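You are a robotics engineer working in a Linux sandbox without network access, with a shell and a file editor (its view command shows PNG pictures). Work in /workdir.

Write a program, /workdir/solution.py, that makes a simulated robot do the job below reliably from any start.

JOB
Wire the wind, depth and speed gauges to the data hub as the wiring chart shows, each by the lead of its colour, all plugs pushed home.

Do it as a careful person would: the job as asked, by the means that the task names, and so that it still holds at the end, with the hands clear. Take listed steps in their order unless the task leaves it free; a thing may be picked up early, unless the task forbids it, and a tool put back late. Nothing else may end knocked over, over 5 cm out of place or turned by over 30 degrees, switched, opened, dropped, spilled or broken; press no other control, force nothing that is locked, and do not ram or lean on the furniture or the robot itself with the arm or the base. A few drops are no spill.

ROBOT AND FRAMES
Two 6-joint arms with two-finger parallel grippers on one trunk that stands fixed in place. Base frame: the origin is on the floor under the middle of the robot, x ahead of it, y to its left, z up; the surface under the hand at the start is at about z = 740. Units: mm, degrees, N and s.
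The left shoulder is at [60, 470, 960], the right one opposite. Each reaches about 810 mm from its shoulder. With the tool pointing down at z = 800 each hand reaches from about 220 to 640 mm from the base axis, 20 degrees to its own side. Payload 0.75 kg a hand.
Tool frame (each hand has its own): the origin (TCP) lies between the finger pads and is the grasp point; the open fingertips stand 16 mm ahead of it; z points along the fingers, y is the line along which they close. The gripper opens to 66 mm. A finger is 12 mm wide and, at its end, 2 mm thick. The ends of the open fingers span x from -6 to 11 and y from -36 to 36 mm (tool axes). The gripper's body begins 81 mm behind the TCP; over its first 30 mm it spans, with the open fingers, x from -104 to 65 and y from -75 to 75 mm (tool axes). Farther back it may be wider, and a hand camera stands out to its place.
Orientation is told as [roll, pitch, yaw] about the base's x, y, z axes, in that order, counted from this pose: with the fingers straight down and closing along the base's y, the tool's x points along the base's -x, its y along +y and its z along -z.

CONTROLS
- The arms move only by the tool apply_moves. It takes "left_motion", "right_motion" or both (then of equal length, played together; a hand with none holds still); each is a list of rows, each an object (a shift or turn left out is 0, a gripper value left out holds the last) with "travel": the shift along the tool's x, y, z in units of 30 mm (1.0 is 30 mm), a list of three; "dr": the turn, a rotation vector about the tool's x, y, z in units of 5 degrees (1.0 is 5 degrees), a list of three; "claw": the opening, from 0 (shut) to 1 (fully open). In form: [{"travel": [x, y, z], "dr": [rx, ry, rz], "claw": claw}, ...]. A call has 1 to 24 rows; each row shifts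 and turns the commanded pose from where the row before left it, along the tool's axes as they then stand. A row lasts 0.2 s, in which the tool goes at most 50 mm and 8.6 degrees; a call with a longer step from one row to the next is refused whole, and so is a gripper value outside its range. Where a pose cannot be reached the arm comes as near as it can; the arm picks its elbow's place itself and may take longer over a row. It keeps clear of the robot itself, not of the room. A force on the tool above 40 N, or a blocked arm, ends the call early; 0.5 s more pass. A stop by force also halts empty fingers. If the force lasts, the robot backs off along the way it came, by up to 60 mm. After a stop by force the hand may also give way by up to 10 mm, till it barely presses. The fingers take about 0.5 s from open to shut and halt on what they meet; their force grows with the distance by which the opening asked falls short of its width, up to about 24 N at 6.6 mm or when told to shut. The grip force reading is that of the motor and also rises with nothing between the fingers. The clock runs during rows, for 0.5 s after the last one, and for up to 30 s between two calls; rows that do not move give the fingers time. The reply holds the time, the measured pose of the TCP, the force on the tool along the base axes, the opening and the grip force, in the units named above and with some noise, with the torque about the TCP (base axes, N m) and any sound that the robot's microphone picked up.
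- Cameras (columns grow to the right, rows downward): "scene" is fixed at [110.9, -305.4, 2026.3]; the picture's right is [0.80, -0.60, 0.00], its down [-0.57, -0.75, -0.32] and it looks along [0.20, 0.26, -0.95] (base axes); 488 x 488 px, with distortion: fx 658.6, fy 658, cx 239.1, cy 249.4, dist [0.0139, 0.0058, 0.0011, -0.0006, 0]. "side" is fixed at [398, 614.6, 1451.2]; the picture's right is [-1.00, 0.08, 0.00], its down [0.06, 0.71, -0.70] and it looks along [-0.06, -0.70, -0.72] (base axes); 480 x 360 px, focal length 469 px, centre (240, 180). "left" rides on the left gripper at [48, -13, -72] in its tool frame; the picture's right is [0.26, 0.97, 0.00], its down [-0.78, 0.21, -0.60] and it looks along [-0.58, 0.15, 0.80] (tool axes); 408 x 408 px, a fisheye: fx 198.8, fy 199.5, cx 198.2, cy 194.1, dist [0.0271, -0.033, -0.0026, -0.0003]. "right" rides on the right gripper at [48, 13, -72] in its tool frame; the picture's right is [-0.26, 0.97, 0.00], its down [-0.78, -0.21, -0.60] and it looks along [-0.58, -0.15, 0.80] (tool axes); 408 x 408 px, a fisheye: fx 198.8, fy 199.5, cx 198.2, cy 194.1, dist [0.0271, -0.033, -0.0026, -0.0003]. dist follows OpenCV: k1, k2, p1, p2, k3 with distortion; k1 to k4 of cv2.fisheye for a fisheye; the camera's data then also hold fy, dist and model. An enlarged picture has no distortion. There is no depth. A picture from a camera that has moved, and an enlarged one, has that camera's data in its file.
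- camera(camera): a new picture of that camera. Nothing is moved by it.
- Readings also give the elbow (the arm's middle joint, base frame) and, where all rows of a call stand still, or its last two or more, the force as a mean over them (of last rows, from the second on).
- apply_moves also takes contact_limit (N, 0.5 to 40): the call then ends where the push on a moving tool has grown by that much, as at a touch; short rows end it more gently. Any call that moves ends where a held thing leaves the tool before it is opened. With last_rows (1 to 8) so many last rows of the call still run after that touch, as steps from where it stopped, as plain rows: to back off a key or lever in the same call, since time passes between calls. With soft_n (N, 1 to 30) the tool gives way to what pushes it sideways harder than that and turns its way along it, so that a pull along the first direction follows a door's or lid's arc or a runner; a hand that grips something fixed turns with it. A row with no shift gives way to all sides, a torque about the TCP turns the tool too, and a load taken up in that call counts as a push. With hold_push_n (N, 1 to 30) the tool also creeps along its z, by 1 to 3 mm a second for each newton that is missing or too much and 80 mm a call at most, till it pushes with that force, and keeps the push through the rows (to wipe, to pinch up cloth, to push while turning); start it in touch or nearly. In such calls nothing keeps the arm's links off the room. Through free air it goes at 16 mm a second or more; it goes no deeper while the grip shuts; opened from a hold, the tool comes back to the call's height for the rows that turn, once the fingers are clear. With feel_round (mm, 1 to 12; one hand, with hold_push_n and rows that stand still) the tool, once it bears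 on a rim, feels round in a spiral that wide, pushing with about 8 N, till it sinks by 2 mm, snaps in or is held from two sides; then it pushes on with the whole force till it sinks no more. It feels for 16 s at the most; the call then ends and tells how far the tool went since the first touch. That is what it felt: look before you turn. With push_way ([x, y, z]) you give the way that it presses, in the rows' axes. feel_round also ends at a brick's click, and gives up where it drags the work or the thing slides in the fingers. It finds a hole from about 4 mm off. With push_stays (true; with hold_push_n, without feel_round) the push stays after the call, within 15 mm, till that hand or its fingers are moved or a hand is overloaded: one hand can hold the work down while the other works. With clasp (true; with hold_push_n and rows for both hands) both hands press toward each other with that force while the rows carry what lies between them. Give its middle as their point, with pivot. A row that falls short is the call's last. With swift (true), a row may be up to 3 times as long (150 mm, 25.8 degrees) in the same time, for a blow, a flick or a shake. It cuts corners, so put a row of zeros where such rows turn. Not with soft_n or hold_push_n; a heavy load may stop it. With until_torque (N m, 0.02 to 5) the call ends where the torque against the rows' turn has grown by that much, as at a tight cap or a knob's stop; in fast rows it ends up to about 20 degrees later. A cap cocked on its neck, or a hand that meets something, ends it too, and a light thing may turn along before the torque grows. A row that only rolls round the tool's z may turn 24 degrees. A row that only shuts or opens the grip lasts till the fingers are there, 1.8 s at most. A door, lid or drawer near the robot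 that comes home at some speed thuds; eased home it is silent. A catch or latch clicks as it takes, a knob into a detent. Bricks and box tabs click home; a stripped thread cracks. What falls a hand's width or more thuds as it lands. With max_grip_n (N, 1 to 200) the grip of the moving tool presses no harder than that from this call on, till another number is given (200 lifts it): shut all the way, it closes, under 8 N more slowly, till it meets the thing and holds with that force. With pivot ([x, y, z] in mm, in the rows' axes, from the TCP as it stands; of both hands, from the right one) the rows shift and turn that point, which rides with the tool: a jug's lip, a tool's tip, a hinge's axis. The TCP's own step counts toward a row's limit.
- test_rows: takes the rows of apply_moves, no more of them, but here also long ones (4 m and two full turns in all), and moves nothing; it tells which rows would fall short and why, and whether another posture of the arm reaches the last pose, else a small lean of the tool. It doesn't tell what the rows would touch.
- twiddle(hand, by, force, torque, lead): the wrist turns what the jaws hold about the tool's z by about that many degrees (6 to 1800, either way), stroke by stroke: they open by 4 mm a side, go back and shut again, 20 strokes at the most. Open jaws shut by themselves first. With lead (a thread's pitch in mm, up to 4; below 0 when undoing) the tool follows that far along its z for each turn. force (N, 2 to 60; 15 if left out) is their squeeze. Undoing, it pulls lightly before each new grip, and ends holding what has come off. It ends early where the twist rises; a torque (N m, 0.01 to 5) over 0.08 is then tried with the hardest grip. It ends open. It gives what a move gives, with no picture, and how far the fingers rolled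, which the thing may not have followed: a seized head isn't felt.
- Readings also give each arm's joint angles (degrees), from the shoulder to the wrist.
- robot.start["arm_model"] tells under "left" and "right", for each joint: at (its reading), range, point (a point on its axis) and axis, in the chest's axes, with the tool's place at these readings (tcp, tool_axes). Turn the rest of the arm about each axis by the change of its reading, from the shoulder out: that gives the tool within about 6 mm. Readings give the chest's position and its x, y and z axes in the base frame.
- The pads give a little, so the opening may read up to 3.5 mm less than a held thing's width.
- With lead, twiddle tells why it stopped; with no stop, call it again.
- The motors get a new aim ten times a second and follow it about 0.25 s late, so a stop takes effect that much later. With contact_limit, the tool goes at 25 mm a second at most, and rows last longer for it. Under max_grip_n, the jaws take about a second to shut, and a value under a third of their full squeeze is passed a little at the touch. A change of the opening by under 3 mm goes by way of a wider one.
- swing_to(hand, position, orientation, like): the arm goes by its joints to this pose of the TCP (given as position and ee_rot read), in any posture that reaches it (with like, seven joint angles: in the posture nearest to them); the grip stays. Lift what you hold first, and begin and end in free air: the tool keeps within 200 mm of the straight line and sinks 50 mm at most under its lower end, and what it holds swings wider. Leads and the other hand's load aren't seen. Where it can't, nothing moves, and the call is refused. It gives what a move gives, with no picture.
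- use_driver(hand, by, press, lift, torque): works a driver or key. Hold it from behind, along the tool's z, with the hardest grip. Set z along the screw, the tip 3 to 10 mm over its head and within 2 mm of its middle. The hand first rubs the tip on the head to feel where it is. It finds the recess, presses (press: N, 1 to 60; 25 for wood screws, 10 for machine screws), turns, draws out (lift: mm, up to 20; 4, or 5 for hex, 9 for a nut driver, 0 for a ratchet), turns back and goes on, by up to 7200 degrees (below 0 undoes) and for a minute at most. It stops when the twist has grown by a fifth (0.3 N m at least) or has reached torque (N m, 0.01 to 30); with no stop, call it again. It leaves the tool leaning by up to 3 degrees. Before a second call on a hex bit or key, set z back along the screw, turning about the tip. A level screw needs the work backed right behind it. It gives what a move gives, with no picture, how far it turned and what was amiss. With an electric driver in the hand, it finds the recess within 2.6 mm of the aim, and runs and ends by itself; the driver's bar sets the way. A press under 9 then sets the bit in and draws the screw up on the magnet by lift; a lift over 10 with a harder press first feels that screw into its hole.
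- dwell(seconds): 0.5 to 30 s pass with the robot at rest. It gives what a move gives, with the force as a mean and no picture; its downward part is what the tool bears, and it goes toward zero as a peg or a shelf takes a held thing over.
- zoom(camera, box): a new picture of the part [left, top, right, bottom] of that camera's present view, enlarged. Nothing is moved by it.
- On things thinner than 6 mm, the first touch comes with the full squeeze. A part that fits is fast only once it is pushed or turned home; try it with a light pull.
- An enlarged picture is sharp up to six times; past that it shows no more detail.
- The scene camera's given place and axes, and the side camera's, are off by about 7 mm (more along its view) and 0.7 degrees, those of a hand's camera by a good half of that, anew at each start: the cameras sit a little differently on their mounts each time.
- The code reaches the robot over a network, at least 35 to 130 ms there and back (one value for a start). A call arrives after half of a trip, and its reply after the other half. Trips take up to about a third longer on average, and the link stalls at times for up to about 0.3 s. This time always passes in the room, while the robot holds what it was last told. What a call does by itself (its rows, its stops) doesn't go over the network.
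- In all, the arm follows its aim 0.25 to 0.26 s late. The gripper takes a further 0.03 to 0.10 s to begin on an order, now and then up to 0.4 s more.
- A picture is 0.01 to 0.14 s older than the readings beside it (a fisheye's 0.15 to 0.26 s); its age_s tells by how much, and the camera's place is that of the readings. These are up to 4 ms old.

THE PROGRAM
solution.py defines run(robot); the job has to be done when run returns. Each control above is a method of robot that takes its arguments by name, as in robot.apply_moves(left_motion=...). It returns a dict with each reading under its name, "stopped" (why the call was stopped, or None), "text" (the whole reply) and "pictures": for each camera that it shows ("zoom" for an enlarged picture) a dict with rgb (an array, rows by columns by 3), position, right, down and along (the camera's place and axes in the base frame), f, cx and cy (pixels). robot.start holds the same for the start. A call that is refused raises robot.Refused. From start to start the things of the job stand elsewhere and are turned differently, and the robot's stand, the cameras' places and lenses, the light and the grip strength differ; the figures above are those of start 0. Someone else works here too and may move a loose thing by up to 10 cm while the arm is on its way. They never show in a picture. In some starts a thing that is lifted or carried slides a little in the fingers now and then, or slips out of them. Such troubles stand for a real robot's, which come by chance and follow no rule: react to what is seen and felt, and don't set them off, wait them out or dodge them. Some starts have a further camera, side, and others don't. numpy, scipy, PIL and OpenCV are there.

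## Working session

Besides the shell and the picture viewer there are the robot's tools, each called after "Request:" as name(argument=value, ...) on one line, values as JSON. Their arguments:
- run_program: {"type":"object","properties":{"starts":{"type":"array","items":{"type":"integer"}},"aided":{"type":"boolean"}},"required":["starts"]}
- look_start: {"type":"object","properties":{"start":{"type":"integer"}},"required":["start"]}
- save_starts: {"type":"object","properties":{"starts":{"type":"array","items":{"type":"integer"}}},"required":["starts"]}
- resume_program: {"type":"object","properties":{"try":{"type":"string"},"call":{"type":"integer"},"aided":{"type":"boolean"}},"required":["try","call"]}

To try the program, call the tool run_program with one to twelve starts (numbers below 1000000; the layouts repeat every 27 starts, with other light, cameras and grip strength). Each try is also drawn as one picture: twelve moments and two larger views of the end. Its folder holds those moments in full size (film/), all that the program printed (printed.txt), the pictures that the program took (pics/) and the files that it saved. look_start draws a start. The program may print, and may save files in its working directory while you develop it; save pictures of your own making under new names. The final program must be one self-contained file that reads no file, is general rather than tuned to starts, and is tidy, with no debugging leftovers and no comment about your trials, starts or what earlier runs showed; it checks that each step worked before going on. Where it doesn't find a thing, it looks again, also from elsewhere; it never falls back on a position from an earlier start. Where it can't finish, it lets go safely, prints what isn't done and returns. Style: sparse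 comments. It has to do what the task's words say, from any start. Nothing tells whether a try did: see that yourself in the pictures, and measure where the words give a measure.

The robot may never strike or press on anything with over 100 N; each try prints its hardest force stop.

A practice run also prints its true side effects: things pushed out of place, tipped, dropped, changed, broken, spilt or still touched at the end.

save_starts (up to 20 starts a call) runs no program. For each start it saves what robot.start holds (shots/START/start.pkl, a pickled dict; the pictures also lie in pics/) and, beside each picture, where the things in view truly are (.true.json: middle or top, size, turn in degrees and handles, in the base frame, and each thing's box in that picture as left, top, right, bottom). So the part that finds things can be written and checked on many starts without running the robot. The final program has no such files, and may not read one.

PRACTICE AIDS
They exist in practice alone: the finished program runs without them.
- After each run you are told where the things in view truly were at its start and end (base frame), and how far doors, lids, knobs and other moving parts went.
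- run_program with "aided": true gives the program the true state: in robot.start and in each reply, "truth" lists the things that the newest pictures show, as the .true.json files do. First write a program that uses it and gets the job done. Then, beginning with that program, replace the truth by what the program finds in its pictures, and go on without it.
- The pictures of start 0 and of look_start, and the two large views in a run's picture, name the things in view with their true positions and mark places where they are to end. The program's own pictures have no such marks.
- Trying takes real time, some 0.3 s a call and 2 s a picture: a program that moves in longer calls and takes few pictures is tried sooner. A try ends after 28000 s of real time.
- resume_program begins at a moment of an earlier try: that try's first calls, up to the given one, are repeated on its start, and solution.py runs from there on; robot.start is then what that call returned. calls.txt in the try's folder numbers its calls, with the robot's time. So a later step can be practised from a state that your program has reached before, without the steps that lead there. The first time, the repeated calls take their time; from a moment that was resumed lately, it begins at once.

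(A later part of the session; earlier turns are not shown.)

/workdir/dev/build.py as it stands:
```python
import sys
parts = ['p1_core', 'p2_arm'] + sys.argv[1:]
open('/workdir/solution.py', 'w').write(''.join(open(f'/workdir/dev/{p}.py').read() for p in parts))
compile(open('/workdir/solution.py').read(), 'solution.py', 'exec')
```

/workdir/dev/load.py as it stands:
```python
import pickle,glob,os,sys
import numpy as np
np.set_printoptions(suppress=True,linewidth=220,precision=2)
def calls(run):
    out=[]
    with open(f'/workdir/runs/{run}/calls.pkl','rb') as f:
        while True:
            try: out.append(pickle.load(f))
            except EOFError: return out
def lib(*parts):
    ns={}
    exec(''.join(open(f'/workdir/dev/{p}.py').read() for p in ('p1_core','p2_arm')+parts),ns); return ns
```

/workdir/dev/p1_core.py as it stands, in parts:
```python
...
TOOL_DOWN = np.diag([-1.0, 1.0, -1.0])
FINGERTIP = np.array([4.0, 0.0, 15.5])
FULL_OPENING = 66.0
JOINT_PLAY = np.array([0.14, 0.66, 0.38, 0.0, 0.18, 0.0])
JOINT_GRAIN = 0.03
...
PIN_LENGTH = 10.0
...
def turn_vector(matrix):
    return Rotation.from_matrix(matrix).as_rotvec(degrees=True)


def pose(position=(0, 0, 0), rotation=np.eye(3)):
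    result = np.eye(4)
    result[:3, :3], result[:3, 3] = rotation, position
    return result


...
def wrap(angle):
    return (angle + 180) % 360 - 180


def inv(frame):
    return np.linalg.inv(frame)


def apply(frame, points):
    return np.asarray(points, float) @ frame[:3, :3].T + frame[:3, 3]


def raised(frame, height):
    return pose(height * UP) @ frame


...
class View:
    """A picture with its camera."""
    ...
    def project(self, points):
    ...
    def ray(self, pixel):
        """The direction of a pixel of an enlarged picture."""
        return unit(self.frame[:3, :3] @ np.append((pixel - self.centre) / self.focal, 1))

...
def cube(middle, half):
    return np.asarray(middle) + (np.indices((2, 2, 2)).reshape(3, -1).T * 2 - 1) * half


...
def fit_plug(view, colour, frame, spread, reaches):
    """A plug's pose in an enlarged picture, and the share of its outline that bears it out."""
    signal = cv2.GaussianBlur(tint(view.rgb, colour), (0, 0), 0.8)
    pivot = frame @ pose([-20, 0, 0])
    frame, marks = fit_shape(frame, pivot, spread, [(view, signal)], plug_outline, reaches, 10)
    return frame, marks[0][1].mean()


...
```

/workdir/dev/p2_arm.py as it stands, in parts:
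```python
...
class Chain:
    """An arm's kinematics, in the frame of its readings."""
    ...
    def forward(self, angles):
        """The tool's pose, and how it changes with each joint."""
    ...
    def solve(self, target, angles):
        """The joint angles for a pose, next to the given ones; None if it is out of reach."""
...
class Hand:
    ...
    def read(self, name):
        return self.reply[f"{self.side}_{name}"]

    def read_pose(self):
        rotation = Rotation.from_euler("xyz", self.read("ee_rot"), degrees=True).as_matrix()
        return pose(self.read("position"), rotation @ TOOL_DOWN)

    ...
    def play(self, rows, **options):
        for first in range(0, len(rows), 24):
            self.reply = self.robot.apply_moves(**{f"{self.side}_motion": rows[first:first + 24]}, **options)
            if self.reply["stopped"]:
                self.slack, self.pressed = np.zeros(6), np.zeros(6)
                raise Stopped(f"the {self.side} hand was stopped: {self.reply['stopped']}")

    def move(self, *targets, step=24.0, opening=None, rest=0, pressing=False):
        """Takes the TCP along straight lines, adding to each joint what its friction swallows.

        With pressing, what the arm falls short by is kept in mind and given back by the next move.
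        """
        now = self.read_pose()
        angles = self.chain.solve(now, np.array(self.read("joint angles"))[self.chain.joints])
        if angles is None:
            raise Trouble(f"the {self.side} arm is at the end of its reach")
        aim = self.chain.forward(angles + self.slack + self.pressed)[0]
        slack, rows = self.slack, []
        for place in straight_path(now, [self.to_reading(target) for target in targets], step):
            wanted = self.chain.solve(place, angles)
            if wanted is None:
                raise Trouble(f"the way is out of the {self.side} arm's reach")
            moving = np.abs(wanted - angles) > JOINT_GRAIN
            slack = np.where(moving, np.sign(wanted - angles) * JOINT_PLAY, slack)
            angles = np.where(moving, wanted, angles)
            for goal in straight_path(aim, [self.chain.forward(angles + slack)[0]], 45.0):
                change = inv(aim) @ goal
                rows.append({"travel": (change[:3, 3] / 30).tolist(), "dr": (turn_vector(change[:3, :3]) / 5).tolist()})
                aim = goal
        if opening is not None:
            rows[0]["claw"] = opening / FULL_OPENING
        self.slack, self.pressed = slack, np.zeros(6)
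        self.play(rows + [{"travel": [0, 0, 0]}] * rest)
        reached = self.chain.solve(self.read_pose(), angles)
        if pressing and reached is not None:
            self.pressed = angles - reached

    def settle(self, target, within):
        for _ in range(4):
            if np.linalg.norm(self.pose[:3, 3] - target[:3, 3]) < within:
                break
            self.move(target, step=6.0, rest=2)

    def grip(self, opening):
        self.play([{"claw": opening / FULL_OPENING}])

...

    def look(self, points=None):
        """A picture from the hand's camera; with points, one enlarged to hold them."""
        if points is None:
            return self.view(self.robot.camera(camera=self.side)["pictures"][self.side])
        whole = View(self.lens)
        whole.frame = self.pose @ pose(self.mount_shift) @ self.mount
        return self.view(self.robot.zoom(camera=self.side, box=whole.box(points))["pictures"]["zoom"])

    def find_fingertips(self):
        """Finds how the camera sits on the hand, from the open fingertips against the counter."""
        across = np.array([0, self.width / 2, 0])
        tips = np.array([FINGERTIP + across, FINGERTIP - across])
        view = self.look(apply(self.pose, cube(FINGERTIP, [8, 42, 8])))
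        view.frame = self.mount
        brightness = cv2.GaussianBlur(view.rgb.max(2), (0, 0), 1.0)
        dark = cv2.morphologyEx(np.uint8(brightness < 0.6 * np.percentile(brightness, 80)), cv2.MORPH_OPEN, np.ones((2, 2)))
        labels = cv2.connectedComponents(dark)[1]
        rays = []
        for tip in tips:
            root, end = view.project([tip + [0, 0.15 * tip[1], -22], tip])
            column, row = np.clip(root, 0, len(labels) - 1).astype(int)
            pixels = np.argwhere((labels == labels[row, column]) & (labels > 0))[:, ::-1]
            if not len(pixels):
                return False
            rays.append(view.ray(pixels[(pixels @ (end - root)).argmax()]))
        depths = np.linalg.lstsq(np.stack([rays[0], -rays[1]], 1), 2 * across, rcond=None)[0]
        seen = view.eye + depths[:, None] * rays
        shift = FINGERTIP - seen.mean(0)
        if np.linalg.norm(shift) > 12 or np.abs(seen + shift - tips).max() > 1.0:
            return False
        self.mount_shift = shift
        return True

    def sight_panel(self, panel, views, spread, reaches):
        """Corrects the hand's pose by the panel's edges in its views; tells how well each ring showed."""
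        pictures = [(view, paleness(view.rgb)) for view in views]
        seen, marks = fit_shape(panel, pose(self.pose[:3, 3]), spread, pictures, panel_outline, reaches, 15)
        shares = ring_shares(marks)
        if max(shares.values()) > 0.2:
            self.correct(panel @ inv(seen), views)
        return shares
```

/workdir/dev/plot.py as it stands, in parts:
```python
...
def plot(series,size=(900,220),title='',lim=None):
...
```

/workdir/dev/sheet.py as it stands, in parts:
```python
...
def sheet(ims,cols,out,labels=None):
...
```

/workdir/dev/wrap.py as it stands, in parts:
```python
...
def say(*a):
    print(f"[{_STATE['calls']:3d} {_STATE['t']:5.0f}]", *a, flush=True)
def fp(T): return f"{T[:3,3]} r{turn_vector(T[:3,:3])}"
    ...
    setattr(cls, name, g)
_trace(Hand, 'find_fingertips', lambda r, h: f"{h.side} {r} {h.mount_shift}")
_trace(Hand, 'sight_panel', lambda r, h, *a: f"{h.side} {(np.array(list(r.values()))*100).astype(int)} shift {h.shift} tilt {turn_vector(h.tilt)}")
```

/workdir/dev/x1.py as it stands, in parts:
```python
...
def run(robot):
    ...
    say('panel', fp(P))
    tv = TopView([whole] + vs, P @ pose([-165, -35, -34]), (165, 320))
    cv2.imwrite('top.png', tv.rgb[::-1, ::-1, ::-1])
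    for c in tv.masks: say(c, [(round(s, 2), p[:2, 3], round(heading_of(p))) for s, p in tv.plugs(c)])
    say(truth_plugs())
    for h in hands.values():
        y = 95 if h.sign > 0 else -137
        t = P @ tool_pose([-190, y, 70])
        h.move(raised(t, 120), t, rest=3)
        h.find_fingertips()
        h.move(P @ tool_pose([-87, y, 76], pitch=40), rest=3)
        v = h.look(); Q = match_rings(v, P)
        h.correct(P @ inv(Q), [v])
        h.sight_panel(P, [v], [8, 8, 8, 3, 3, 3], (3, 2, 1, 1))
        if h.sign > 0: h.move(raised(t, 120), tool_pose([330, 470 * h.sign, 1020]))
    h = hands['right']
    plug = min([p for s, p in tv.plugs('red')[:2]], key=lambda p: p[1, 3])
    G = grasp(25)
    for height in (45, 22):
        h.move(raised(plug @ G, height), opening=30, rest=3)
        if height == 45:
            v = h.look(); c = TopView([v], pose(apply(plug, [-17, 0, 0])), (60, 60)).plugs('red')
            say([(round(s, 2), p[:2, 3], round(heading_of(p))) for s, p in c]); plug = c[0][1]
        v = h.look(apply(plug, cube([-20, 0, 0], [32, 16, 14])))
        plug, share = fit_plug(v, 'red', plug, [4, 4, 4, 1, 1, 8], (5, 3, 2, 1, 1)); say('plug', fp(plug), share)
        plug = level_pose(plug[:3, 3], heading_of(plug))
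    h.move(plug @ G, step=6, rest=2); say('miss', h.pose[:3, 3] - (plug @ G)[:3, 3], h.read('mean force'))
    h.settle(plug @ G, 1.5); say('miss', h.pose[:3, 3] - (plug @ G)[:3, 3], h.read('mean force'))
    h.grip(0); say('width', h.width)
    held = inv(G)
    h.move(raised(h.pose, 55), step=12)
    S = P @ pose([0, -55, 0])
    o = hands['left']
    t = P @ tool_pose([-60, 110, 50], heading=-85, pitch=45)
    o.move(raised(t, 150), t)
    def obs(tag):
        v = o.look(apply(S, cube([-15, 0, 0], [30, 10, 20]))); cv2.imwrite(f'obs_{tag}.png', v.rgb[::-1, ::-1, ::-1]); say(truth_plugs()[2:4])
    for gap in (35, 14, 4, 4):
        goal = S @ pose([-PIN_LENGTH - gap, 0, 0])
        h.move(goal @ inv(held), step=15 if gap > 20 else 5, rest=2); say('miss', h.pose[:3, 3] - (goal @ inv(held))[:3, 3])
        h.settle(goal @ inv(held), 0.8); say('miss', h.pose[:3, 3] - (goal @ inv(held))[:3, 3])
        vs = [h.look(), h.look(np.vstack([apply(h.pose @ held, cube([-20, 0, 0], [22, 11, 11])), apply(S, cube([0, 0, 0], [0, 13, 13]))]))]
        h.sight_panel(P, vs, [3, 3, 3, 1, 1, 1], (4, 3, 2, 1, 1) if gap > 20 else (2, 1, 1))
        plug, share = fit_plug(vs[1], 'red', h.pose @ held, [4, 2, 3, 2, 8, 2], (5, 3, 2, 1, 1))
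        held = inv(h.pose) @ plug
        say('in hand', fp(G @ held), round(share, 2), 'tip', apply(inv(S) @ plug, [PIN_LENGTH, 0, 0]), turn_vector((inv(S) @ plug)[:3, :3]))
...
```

View /workdir/tmp/a.png

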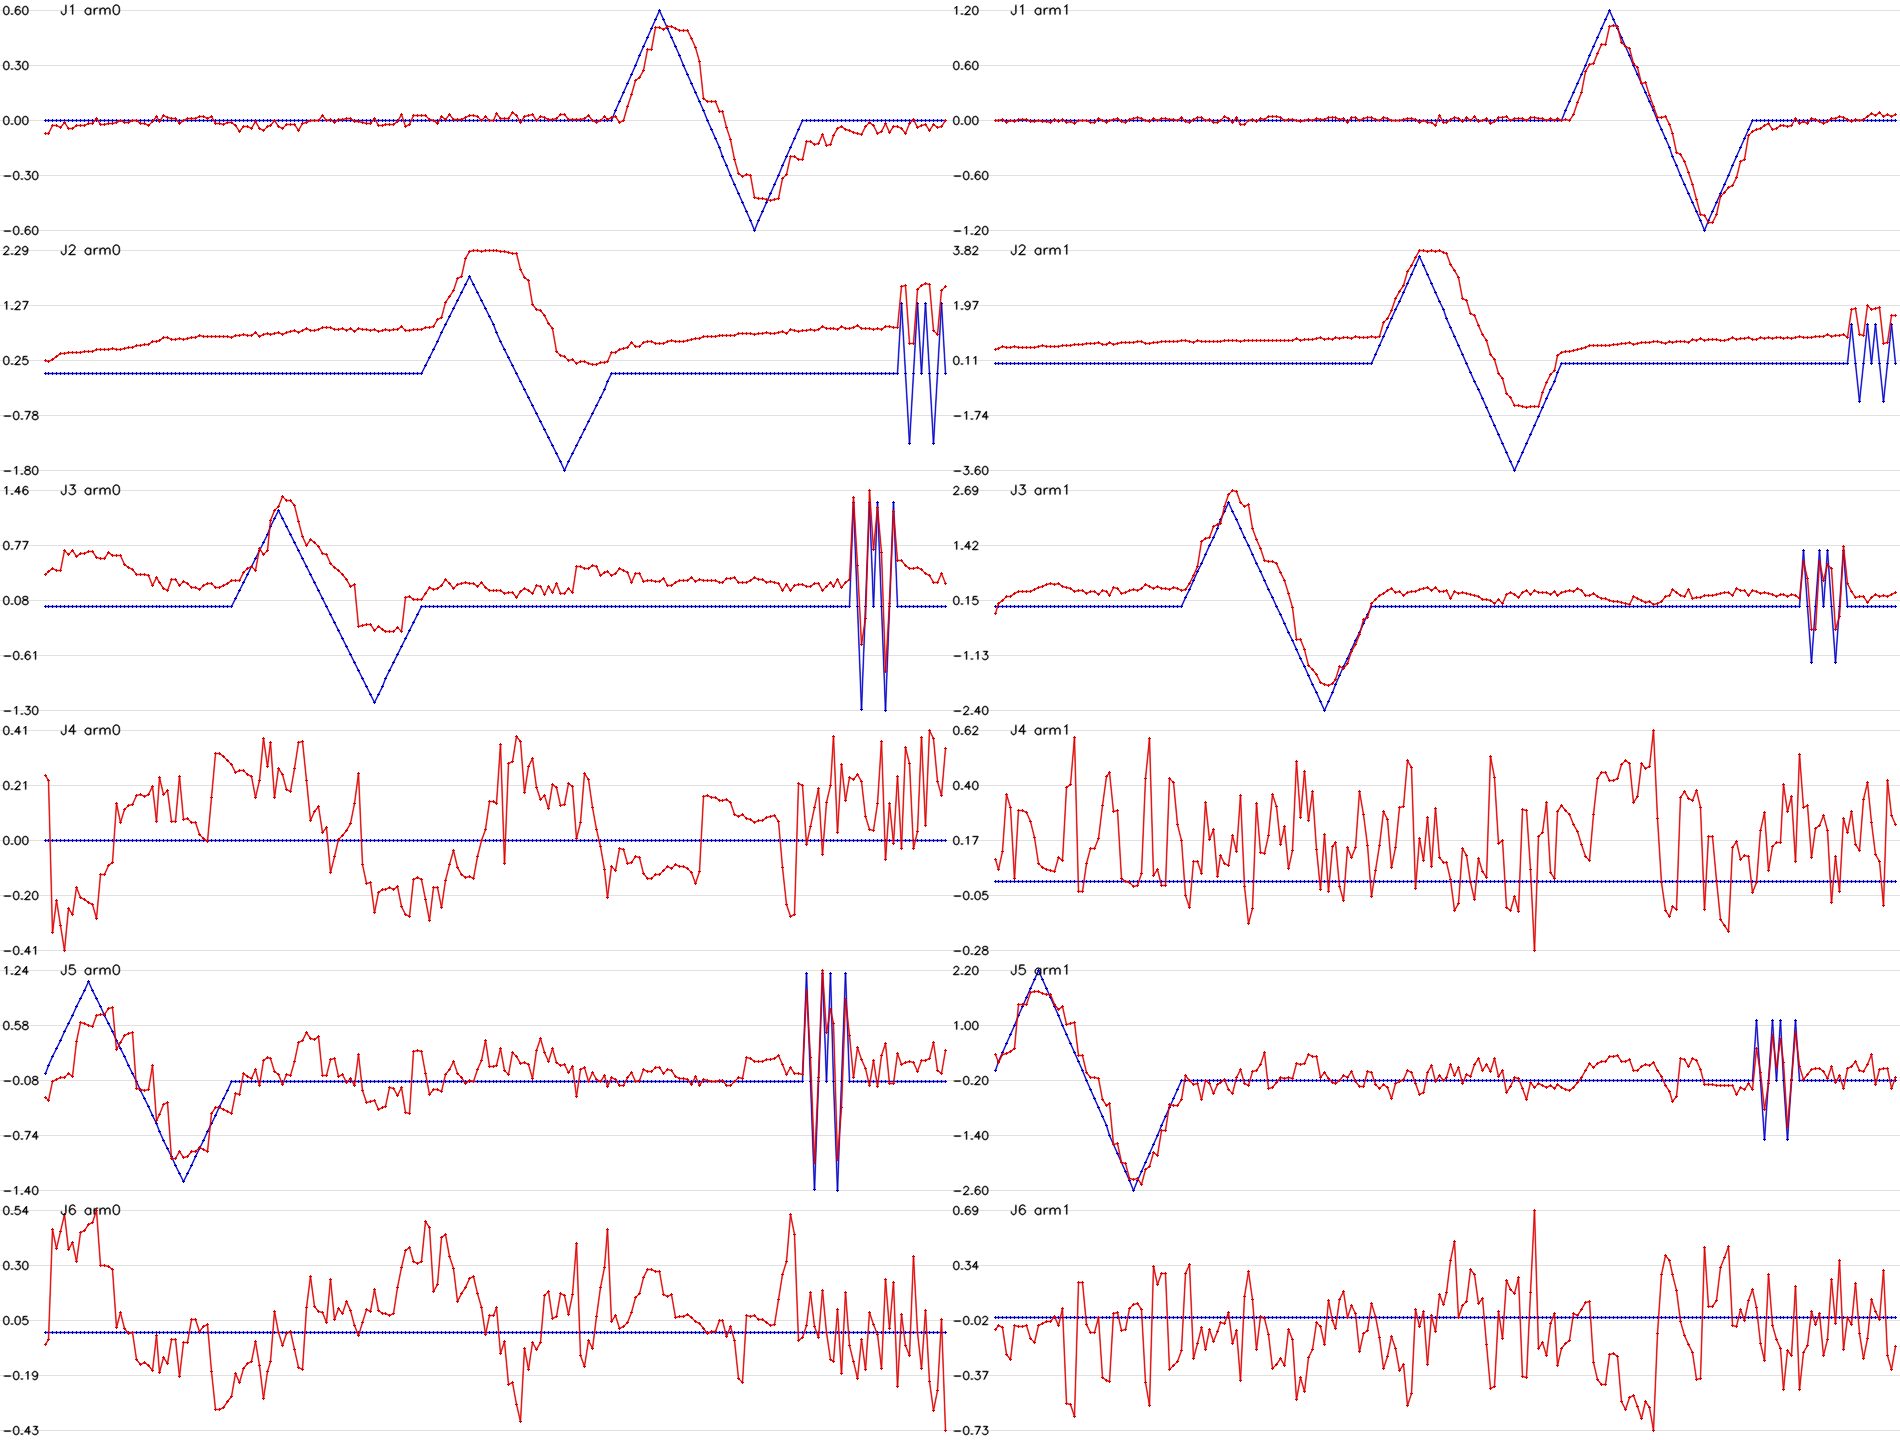

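```bash
cd /workdir && cat > tmp/t7.py <<'EOF'
import sys; sys.path.insert(0,'dev')
from load import *; from plot import *; from sheet import sheet; globals().update(lib())
L=pickle.load(open('runs/009_start0/L.pkl','rb')); st=pickle.load(open('shots/0/start.pkl','rb'))
ims=[]
def six(T): return np.r_[T[:3,3],Rotation.from_matrix(T[:3,:3]@TOOL_DOWN).as_euler('xyz',degrees=True)]
ch=Chain(st,'left')
c=np.array([six(ch.forward(e[0][0])[0]) for e in L]); m=np.array([six(ch.forward(e[0][1])[0]) for e in L])
for j in range(6):
    for sl in (slice(0,48),slice(144,192)):
        ims.append(plot([c[sl,j],m[sl,j]],(950,240),'xyzrpw'[j]))
sheet(ims,2,'tmp/a.png')
EOF
python3 tmp/t7.py
```

```text
(no output)
```

View /workdir/tmp/a.png

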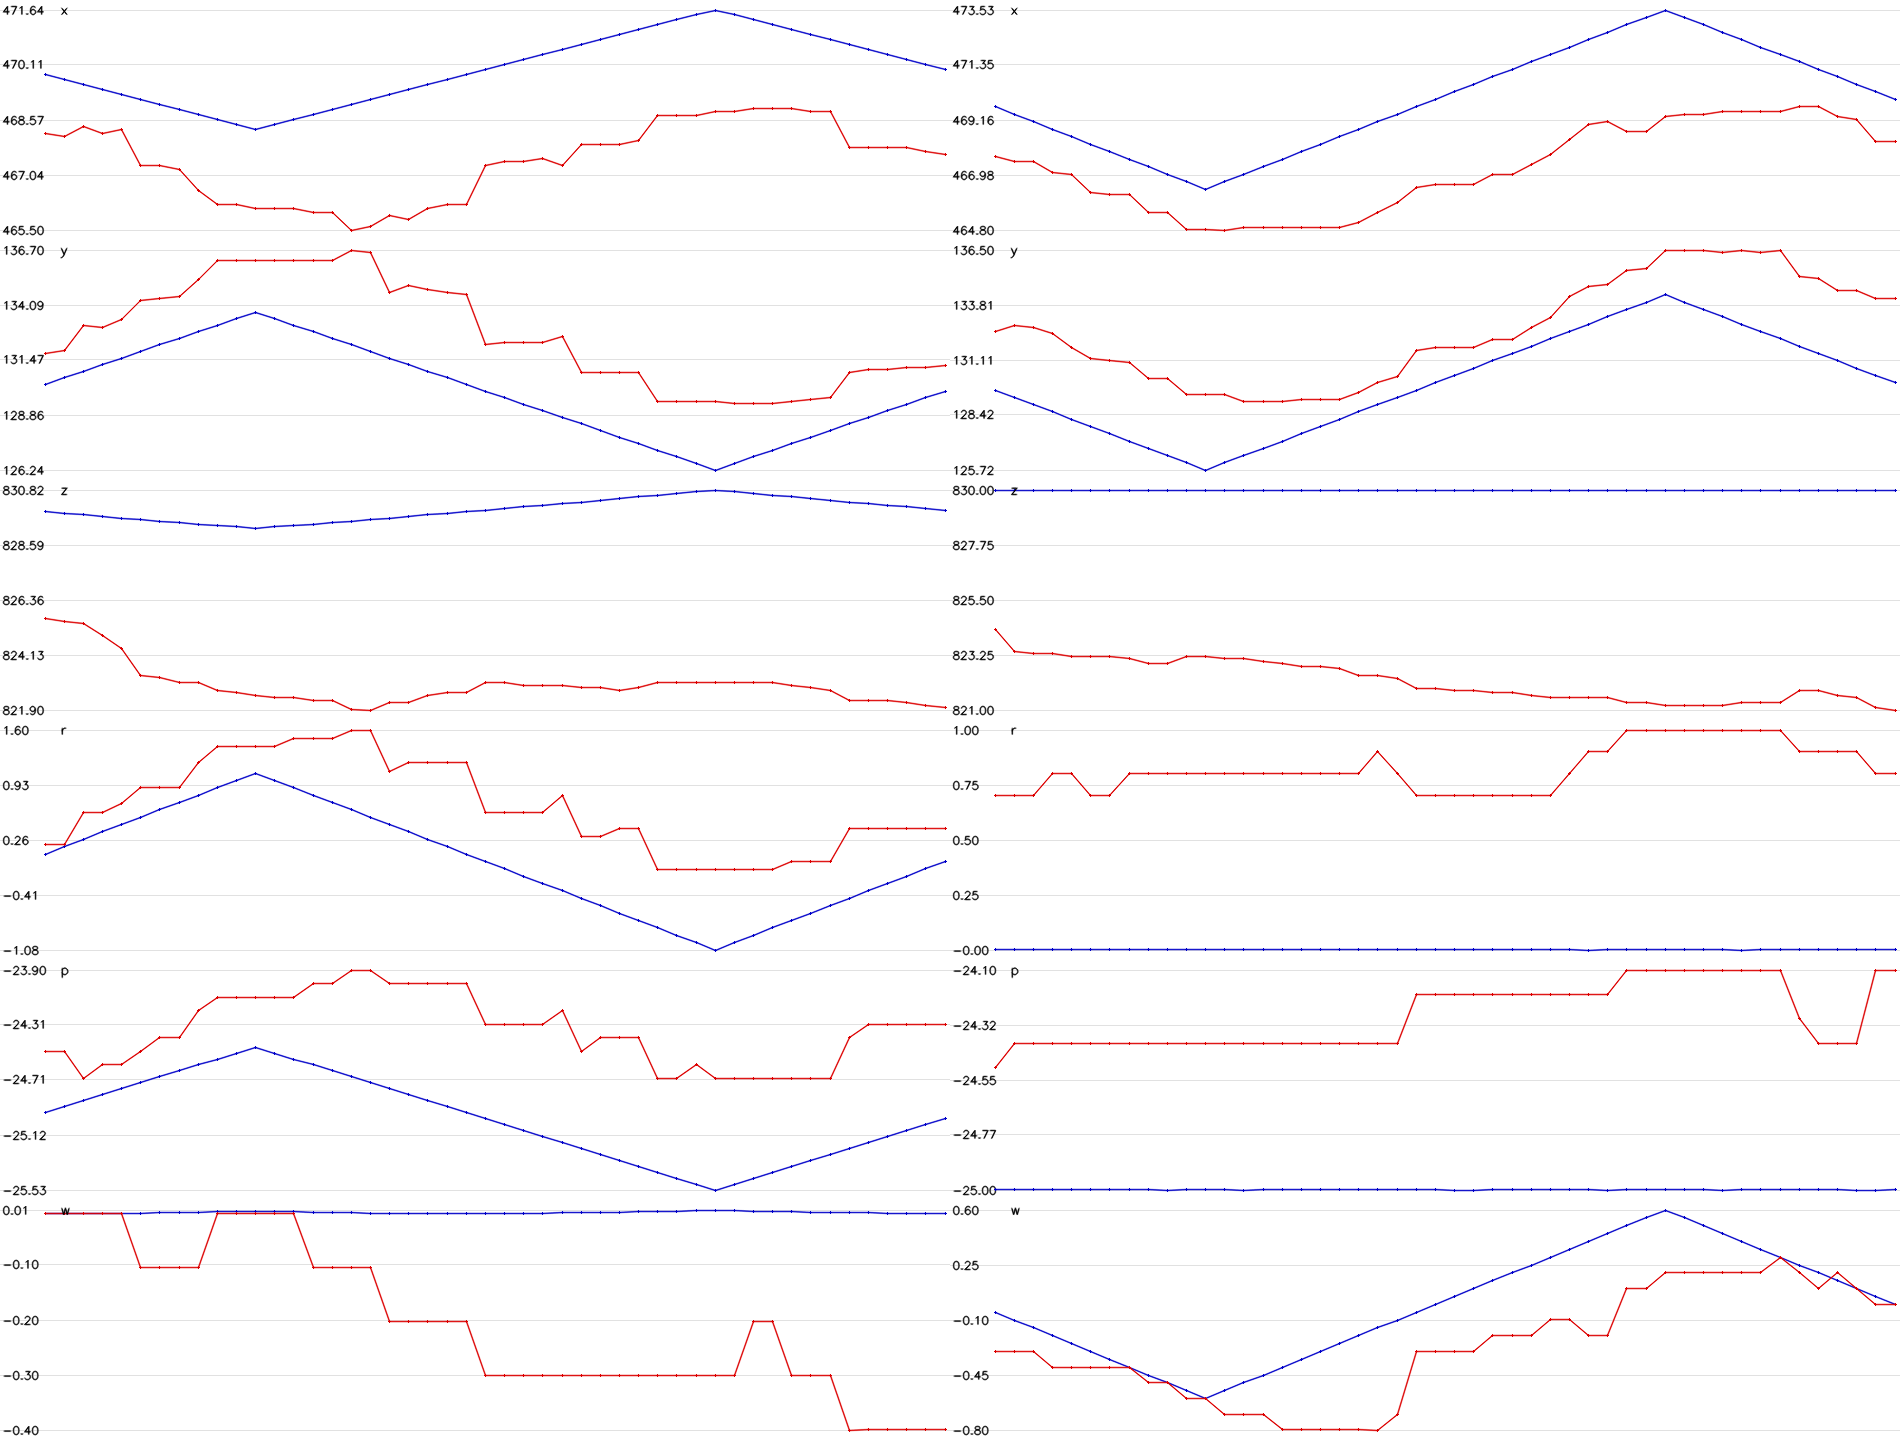

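```bash
cd /workdir && cat > tmp/t8.py <<'EOF'
import sys; sys.path.insert(0,'dev')
from load import *; from plot import *; from sheet import sheet; globals().update(lib())
L=pickle.load(open('runs/009_start0/L.pkl','rb')); st=pickle.load(open('shots/0/start.pkl','rb'))
ims=[]
for k in (0,1):
  for b,name in enumerate(('J5','J3','J2','J1')):
    for j in (3,5):
        d=np.array([e[k][1][j]-e[k][0][j] for e in L])[b*48:b*48+48]
        down=d[11:36][::-1]; up=np.r_[d[35:48],d[0:12]]
        ims.append(plot([down,up],(470,200),f'arm{k} ramp {name} J{j+1}',(-.7,.7)))
sheet(ims,4,'tmp/a.png')
EOF
python3 tmp/t8.py
```

```text
(no output)
```

View /workdir/tmp/a.png

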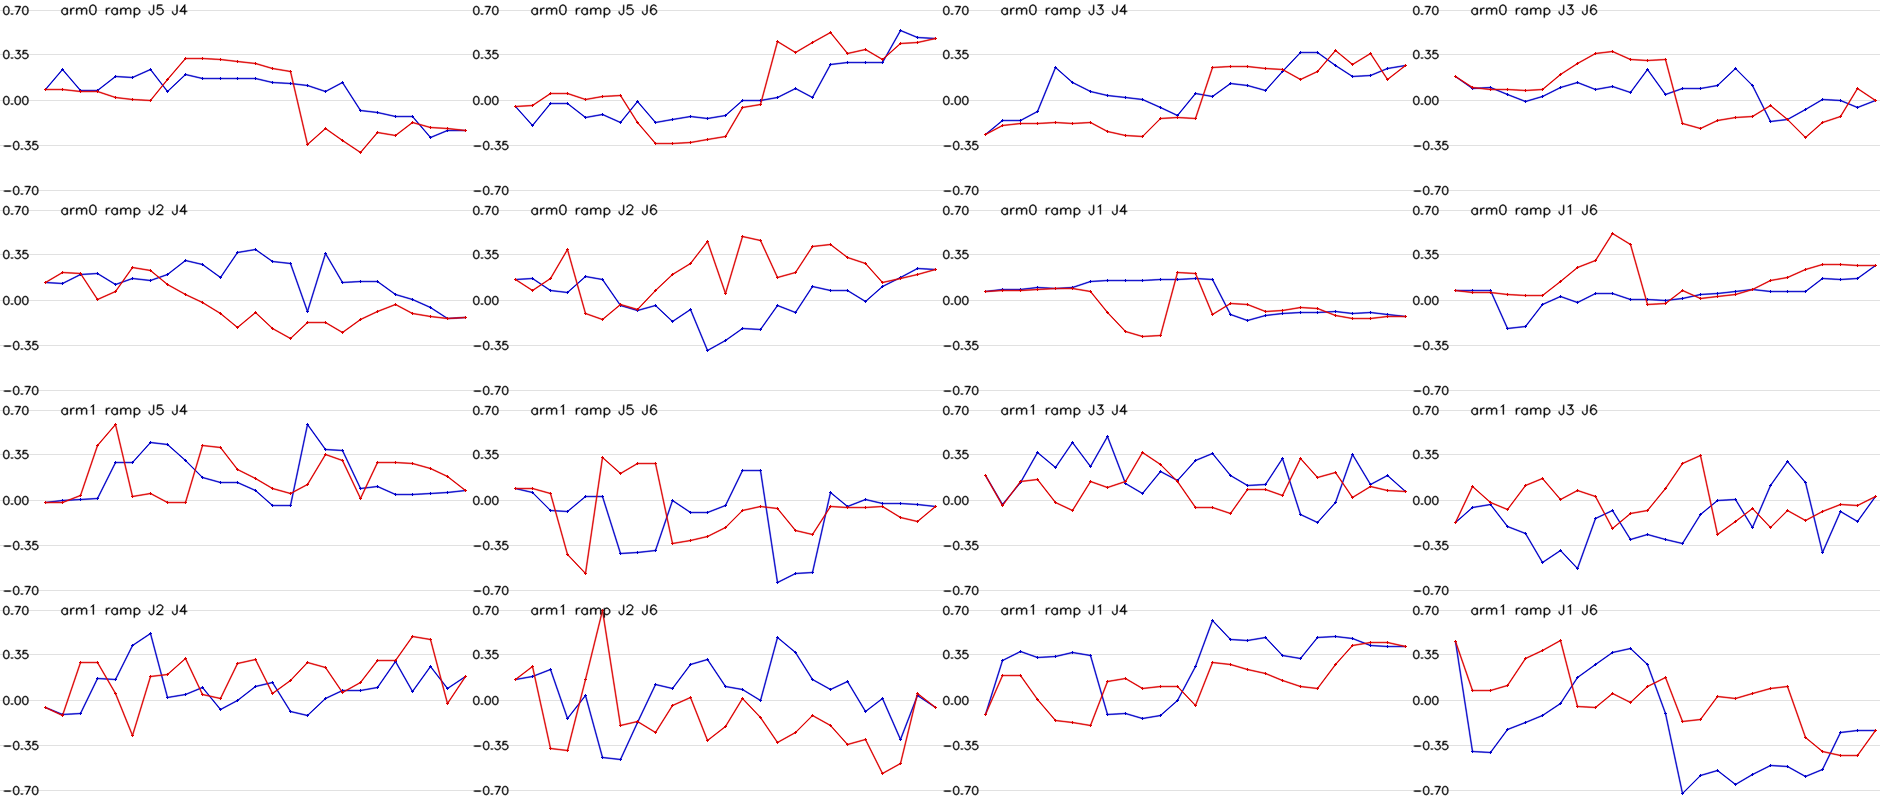

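```bash
cd /workdir && python3 - <<'EOF'
s=open('dev/p2_arm.py').read()
a=s.index('    def find_fingertips'); b=s.index('    def sight_panel')
s=s[:a]+'''    def find_fingertips(self, stations):
        """Finds how the camera sits on the hand, from the open fingertips: dark at every station."""
        across = np.array([0, self.width / 2, 0])
        box = self.box(apply(self.pose, cube(FINGERTIP, [10, 44, 8])))
        brightness = 0
        for station in stations:
            self.move(station, rest=2)
            view = self.zoom(box)
            brightness = np.maximum(brightness, cv2.GaussianBlur(view.rgb.max(2), (0, 0), 1.0))
        view.frame = self.mount
        labels = cv2.connectedComponents(np.uint8(brightness < 0.6 * np.percentile(brightness, 70)))[1]
        rays = []
        for side in (across, -across):
            root, end = view.project(FINGERTIP + side + [[0, 0, -22] + 0.25 * side, [0, 0, 0]])
            pixels = np.argwhere(labels > 0)[:, ::-1]
            if not len(pixels):
                return False
            column, row = pixels[np.linalg.norm(pixels - root, axis=1).argmin()]
            pixels = np.argwhere(labels == labels[row, column])[:, ::-1]
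            rays.append(view.ray(pixels[(pixels @ (end - root)).argmax()]))
        depths = np.linalg.lstsq(np.stack([rays[0], -rays[1]], 1), 2 * across, rcond=None)[0]
        seen = view.eye + depths[:, None] * rays
        shift = FINGERTIP - seen.mean(0)
        if np.linalg.norm(shift) > 16 or np.abs(seen[0] - seen[1] - 2 * across).max() > 1.8:
            return False
        self.mount_shift = shift
        return True

'''+s[b:]
a=s.index('    def look('); b=s.index('    def find_fingertips')
s=s[:a]+'''    def look(self):
        return self.view(self.robot.camera(camera=self.side)["pictures"][self.side])

    def zoom(self, box):
        return self.view(self.robot.zoom(camera=self.side, box=box)["pictures"]["zoom"])

    def box(self, points):
        """The part of the camera's picture that holds the points."""
        whole = View(self.lens)
        whole.frame = self.pose @ pose(self.mount_shift) @ self.mount
        return whole.box(points)

'''+s[b:]
s=s.replace('''rest=0, pressing=False):''','''rest=0, pressing=None):''')
s=s.replace('''        With pressing, what the arm falls short by is kept in mind and given back by the next move.''','''        pressing is a direction in which the hand may meet something. What it falls short by in that
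        direction is kept in mind and given back by the next move.''')
s=s.replace('''        reached = self.chain.solve(self.read_pose(), angles)
        if pressing and reached is not None:
            self.pressed = angles - reached
''','''        if pressing is not None:
            short = (targets[-1][:3, 3] - self.pose[:3, 3]) @ pressing
            self.pressed = np.linalg.solve(self.chain.forward(angles)[1], np.append(short * pressing, np.zeros(3)))
''')
open('dev/p2_arm.py','w').write(s)
s=open('dev/p1_core.py').read()
s=s.replace("[0.14, 0.66, 0.38, 0.0, 0.18, 0.0]","[0.11, 0.72, 0.26, 0.0, 0.15, 0.0]")
open('dev/p1_core.py','w').write(s)
s=open('dev/wrap.py').read()
s=s.replace("lambda r, h: f\"{h.side} {r} {h.mount_shift}\"","lambda r, h, *a: f\"{h.side} {r} {h.mount_shift}\"")
open('dev/wrap.py','w').write(s)
s=open('dev/x1.py').read()
s=s.replace('''        h.move(raised(t, 120), t, rest=3)
        h.find_fingertips()
''','''        h.move(raised(t, 120), t)
        h.find_fingertips([pose([d, d, 0]) @ t for d in (-20, 0, 20)])
''')
s=s.replace("h.look(apply(plug, cube([-20, 0, 0], [32, 16, 14])))","h.zoom(h.box(apply(plug, cube([-20, 0, 0], [32, 16, 14]))))")
s=s.replace("o.look(apply(S, cube([-15, 0, 0], [30, 10, 20])))","o.zoom(o.box(apply(S, cube([-15, 0, 0], [30, 10, 20]))))")
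s=s[:s.index("    for gap in (35")]+'''    X = P[:3, 0]
    def tip(): return apply(inv(S) @ h.pose @ held, [PIN_LENGTH, 0, 0])
    def at(depth, y=0, z=0): return S @ pose([-PIN_LENGTH + depth, y, z]) @ inv(held)
    def sight(first=False):
        nonlocal held
        vs = [h.look(), h.zoom(h.box(np.vstack([apply(h.pose @ held, cube([-20, 0, 0], [22, 11, 11])), apply(S, cube([0, 0, 0], [0, 13, 13]))])))]
        h.sight_panel(P, vs, [3, 3, 3, 1, 1, 1], (4, 3, 2, 1, 1) if first else (2, 1, 1))
        plug, share = fit_plug(vs[1], 'red', h.pose @ held, [4, 2, 3, 2, 8, 2], (5, 3, 2, 1, 1))
        held = inv(h.pose) @ plug
        say('in hand', fp(G @ held), round(share, 2), 'tip', tip(), turn_vector((inv(S) @ plug)[:3, :3]))
    h.move(at(-35), step=15, rest=2); sight(True)
    h.move(at(-8), step=5, rest=2); sight()
    h.move(at(-3), step=1.5); say(tip())
    for i in range(14):
        h.move(at(3), step=1.0, pressing=X); say('seek', tip(), h.read('ft_force'))
        if tip()[0] > 1.8: break
    obs('in')
    for depth in (6, 9, 12, 15, 18, 21):
        t = tip(); h.move(at(depth, t[1], t[2]), step=1.5, rest=2, pressing=X)
        say(depth, 'tip', tip(), h.read('mean force'), h.read('torque'), h.width)
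        obs(f'd{depth}')
    sight()
    for depth in (12, 8, 4, 0, -4, -8, -12, -16):
        t = tip(); h.move(at(depth, t[1], t[2]), step=1.5, rest=2, pressing=X)
        say(depth, 'tip', tip(), h.read('mean force'), h.read('torque'), h.width)
    obs('pulled'); sight()
    for y, z in ((0, 0), (2.5, 0), (0, -2.5)):
        h.move(at(-8), step=3); h.move(at(-3, y, z), step=1.5); h.settle(at(-3, y, z), 1.2); say('before feel', tip())
        way = (h.read_pose()[:3, :3].T @ X).tolist()
        try: h.play([{'travel': [0, 0, 0]}] * 5, hold_push_n=12, feel_round=5, push_way=way)
        except Stopped: pass
        say('felt', tip(), h.read('ft_force')); print([l for l in h.reply['text'].split('\\n') if not l.startswith(('left', 'right', 'chest'))])
        obs(f'feel{y}{z}')
        if z == 0:
            t = tip(); h.move(at(-25, t[1], t[2]), step=3, rest=2); say('out', tip()); sight()
    h.move(h.pose, rest=2); say('tip', tip(), h.read('mean force'))
    h.grip(26); obs('open')
    h.move(raised(h.pose, 70), step=10, rest=2); obs('end')
'''
open('dev/x1.py','w').write(s)
EOF
python3 dev/build.py wrap x1
```

```text
(no output)
```

Request:
run_program(starts=[0], aided=true)

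```text
start 0: the program crashed; ended at 84 s after 62 calls; force stops 0; side effects: red data lead b is still touched; picture: runs/010_start0/film.png
truly, at the start (base frame, mm): yellow lead middle [297.0, 165.0, 744.0]; yellow plug middle [406.0, 237.0, 748.0], turned -74.0 degrees; yellow plug middle [409.0, 141.0, 748.0], turned -77.0 degrees; red lead middle [295.0, 62.0, 744.0]; red plug middle [407.0, 59.0, 748.0], turned -118.0 degrees; red plug middle [386.0, -33.0, 748.0], turned -118.0 degrees; blue lead middle [332.0, -235.0, 743.0]; blue plug middle [412.0, -157.0, 748.0], turned -58.0 degrees; blue plug middle [462.0, -238.0, 748.0], turned -58.0 degrees; scrap tray middle [320.0, 335.0, 752.0], turned -90.0 degrees; new filter element middle [500.0, 328.0, 776.0], turned -90.0 degrees; red t-shirt middle [365.0, -409.0, 767.0], its own corners (two of the hem, then the upper outer ends) [[393.0, -422.0, 746.0], [404.0, -399.0, 746.0], [354.0, -317.0, 745.0], [458.0, -485.0, 745.0]], the middle of its top edge [351.0, -453.0, 745.0], 25% lying open; washing basket middle [488.0, -398.0, 765.0], turned -90.0 degrees; yellow t-shirt middle [593.0, -392.0, 778.0], its own corners (two of the hem, then the upper outer ends) [[610.0, -370.0, 745.0], [602.0, -421.0, 746.0], [630.0, -474.0, 745.0], [543.0, -344.0, 745.0]], the middle of its top edge [596.0, -421.0, 811.0], 18% lying open
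truly, at the end (base frame, mm): yellow lead middle [312.0, 143.0, 745.0]; yellow plug middle [405.0, 237.0, 748.0], turned -68.0 degrees; yellow plug middle [422.0, 146.0, 748.0], turned -60.0 degrees; red lead middle [365.0, 40.0, 753.0]; red plug middle [442.0, 67.0, 748.0], turned -114.0 degrees; red plug middle [504.0, -2.0, 781.0], turned -90.0 degrees; blue lead middle [332.0, -235.0, 743.0]; blue plug middle [412.0, -157.0, 748.0], turned -58.0 degrees; blue plug middle [462.0, -238.0, 748.0], turned -58.0 degrees; new filter element middle [500.0, 328.0, 776.0], turned -90.0 degrees; wiring chart middle [728.0, 18.0, 873.0], turned -88.0 degrees; scrap tray middle [320.0, 335.0, 752.0], turned -90.0 degrees; tee bolt middle [419.0, 557.0, 807.0], turned -140.0 degrees; washing basket middle [488.0, -398.0, 765.0], turned -90.0 degrees; yellow t-shirt middle [593.0, -392.0, 778.0], its own corners (two of the hem, then the upper outer ends) [[610.0, -370.0, 745.0], [602.0, -421.0, 746.0], [630.0, -474.0, 745.0], [543.0, -344.0, 745.0]], the middle of its top edge [596.0, -421.0, 811.0], 18% lying open; leaflet middle [714.0, 490.0, 873.0], turned -90.0 degrees
46] miss [ 0.1 -0.1  1. ] [-5.06, -7.86, 5.7]
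[ 31    48] width 15.1
[ 37    58] sight_panel right [100  37  62  68   1  93] shift [-6.3  1.4  0.9] tilt [-2.9 -1.5  4.2]
[ 37    58] in hand [-1.1 -0.7 -0.1] r[-0.5 -2.2  0.2] 0.88 tip [-35.3  -5.3   2. ] [ 0.1 -2.  -0. ]
[ 40    60] sight_panel right [100  68  64   0  70  95] shift [-5.9  0.8  1.2] tilt [-2.9 -1.6  3.9]
[ 40    60] in hand [-1.3 -0.6 -0.1] r[-0.7 -2.1  0.2] 0.87 tip [-9.8  1.2 -0.1] [-0.1 -0.1  0. ]
[ 41    62] [-2.5  0.3 -0.4]
[ 42    64] seek [ 1.3  0.1 -0.1] [-11.9, -13.3, 2.0]
[ 43    65] seek [ 1.4  0.1 -0.1] [-10.5, -12.7, 1.7]
[ 44    66] seek [ 1.4  0.1 -0.1] [-10.7, -12.2, 1.0]
[ 45    67] seek [ 1.5  0.1 -0.1] [-8.6, -10.9, 2.3]
[ 46    68] seek [ 1.6  0.5 -0.5] [-1.0, 0.0, 5.1]
[ 47    69] seek [ 1.3  0.2 -0. ] [-11.7, -12.6, 2.0]
[ 48    70] seek [1.4 0.2 0. ] [6.2, 9.3, -3.0]
[ 49    71] seek [ 0.6 -0.8  0.2] [-10.7, -12.8, 0.8]
[ 50    72] seek [0.8 0.  0.1] [-9.3, -11.1, 1.2]
[ 51    73] seek [ 0.8  0.2 -0. ] [-11.6, -13.4, 0.2]
[ 52    74] seek [1.7 0.1 0.1] [0.3, 0.7, 2.7]
[ 53    75] seek [ 2.2  0.4 -0.2] [-0.6, -1.2, 3.4]
[ 54    75] [('r', [442.0, 67.0, 748.0], -23, 90), ('r', [499.0, -3.0, 782.0], 0, 90)]
[ 55    77] 6 tip [ 2.4  0.4 -0. ] [-13.4, -14.53, 2.18] [0.07, -0.16, 0.0] 14.9
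[ 56    77] [('r', [442.0, 67.0, 748.0], -23, 90), ('r', [500.0, -3.0, 782.0], 0, 90)]
[ 57    79] 9 tip [ 5.2  0.5 -0.3] [-4.34, -2.49, 3.95] [-0.19, 0.05, -0.14] 14.9
[ 58    79] [('r', [442.0, 67.0, 748.0], -23, 90), ('r', [502.0, -3.0, 782.0], 0, 90)]
[ 59    81] 12 tip [ 5.6  0.8 -0.9] [-17.33, -17.98, 4.14] [0.02, -0.15, -0.04] 14.9
[ 60    81] [('r', [442.0, 67.0, 748.0], -23, 90), ('r', [503.0, -2.0, 781.0], 0, 92)]
[ 61    84] 15 tip [ 6.8  0.8 -1.1] [-19.46, -19.78, 5.93] [0.0, -0.16, -0.11] 14.9
[ 62    84] [('r', [442.0, 67.0, 748.0], -24, 90), ('r', [504.0, -2.0, 781.0], 0, 92)]
Traceback (most recent call last):
  File "solution.py", line 758, in run
    t = tip(); h.move(at(depth, t[1], t[2]), step=1.5, rest=2, pressing=X)
               ~~~~~~^^^^^^^^^^^^^^^^^^^^^^^^^^^^^^^^^^^^^^^^^^^^^^^^^^^^^
  File "solution.py", line 558, in move
    raise Trouble(f"the way is out of the {self.side} arm's reach")
<run_path>.Trouble: the way is out of the right arm's reach
```

```bash
cd /workdir/runs/010_start0 && cat printed.txt | cut -c1-260 | tail -n +6
```

```text
[ 12    18] find_fingertips left True [-6.7  2.1  1.3]
[ 14    21] sight_panel left [96 96 95 96 81  0] shift [-2.2 -7.2 -1.7] tilt [ 0.1  0.1 -1. ]
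[ 22    36] find_fingertips right False [0. 0. 0.]
[ 24    39] sight_panel right [98 98 95 96 98 96] shift [-6.8  5.   0.3] tilt [-3.4 -1.4  4.3]
[ 26    42] [(0.79, array([397.6, -46.9]), -30)]
[ 27    42] plug [399.3 -46.8 745.9] r[ -0.3  -0.  -28.4] 1.0
[ 29    44] plug [399.5 -46.3 746.3] r[ -0.3  -0.3 -28.6] 1.0
[ 30    46] miss [ 0.1 -0.1  1. ] [-5.06, -7.86, 5.7]
[ 30    46] miss [ 0.1 -0.1  1. ] [-5.06, -7.86, 5.7]
[ 31    48] width 15.1
[ 37    58] sight_panel right [100  37  62  68   1  93] shift [-6.3  1.4  0.9] tilt [-2.9 -1.5  4.2]
[ 37    58] in hand [-1.1 -0.7 -0.1] r[-0.5 -2.2  0.2] 0.88 tip [-35.3  -5.3   2. ] [ 0.1 -2.  -0. ]
[ 40    60] sight_panel right [100  68  64   0  70  95] shift [-5.9  0.8  1.2] tilt [-2.9 -1.6  3.9]
[ 40    60] in hand [-1.3 -0.6 -0.1] r[-0.7 -2.1  0.2] 0.87 tip [-9.8  1.2 -0.1] [-0.1 -0.1  0. ]
[ 41    62] [-2.5  0.3 -0.4]
[ 42    64] seek [ 1.3  0.1 -0.1] [-11.9, -13.3, 2.0]
[ 43    65] seek [ 1.4  0.1 -0.1] [-10.5, -12.7, 1.7]
[ 44    66] seek [ 1.4  0.1 -0.1] [-10.7, -12.2, 1.0]
[ 45    67] seek [ 1.5  0.1 -0.1] [-8.6, -10.9, 2.3]
[ 46    68] seek [ 1.6  0.5 -0.5] [-1.0, 0.0, 5.1]
[ 47    69] seek [ 1.3  0.2 -0. ] [-11.7, -12.6, 2.0]
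[ 48    70] seek [1.4 0.2 0. ] [6.2, 9.3, -3.0]
[ 49    71] seek [ 0.6 -0.8  0.2] [-10.7, -12.8, 0.8]
[ 50    72] seek [0.8 0.  0.1] [-9.3, -11.1, 1.2]
[ 51    73] seek [ 0.8  0.2 -0. ] [-11.6, -13.4, 0.2]
[ 52    74] seek [1.7 0.1 0.1] [0.3, 0.7, 2.7]
[ 53    75] seek [ 2.2  0.4 -0.2] [-0.6, -1.2, 3.4]
[ 54    75] [('r', [442.0, 67.0, 748.0], -23, 90), ('r', [499.0, -3.0, 782.0], 0, 90)]
[ 55    77] 6 tip [ 2.4  0.4 -0. ] [-13.4, -14.53, 2.18] [0.07, -0.16, 0.0] 14.9
[ 56    77] [('r', [442.0, 67.0, 748.0], -23, 90), ('r', [500.0, -3.0, 782.0], 0, 90)]
[ 57    79] 9 tip [ 5.2  0.5 -0.3] [-4.34, -2.49, 3.95] [-0.19, 0.05, -0.14] 14.9
[ 58    79] [('r', [442.0, 67.0, 748.0], -23, 90), ('r', [502.0, -3.0, 782.0], 0, 90)]
[ 59    81] 12 tip [ 5.6  0.8 -0.9] [-17.33, -17.98, 4.14] [0.02, -0.15, -0.04] 14.9
[ 60    81] [('r', [442.0, 67.0, 748.0], -23, 90), ('r', [503.0, -2.0, 781.0], 0, 92)]
[ 61    84] 15 tip [ 6.8  0.8 -1.1] [-19.46, -19.78, 5.93] [0.0, -0.16, -0.11] 14.9
[ 62    84] [('r', [442.0, 67.0, 748.0], -24, 90), ('r', [504.0, -2.0, 781.0], 0, 92)]
Traceback (most recent call last):
  File "solution.py", line 758, in run
    t = tip(); h.move(at(depth, t[1], t[2]), step=1.5, rest=2, pressing=X)
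               ~~~~~~^^^^^^^^^^^^^^^^^^^^^^^^^^^^^^^^^^^^^^^^^^^^^^^^^^^^^
  File "solution.py", line 558, in move
    raise Trouble(f"the way is out of the {self.side} arm's reach")
<run_path>.Trouble: the way is out of the right arm's reach
```

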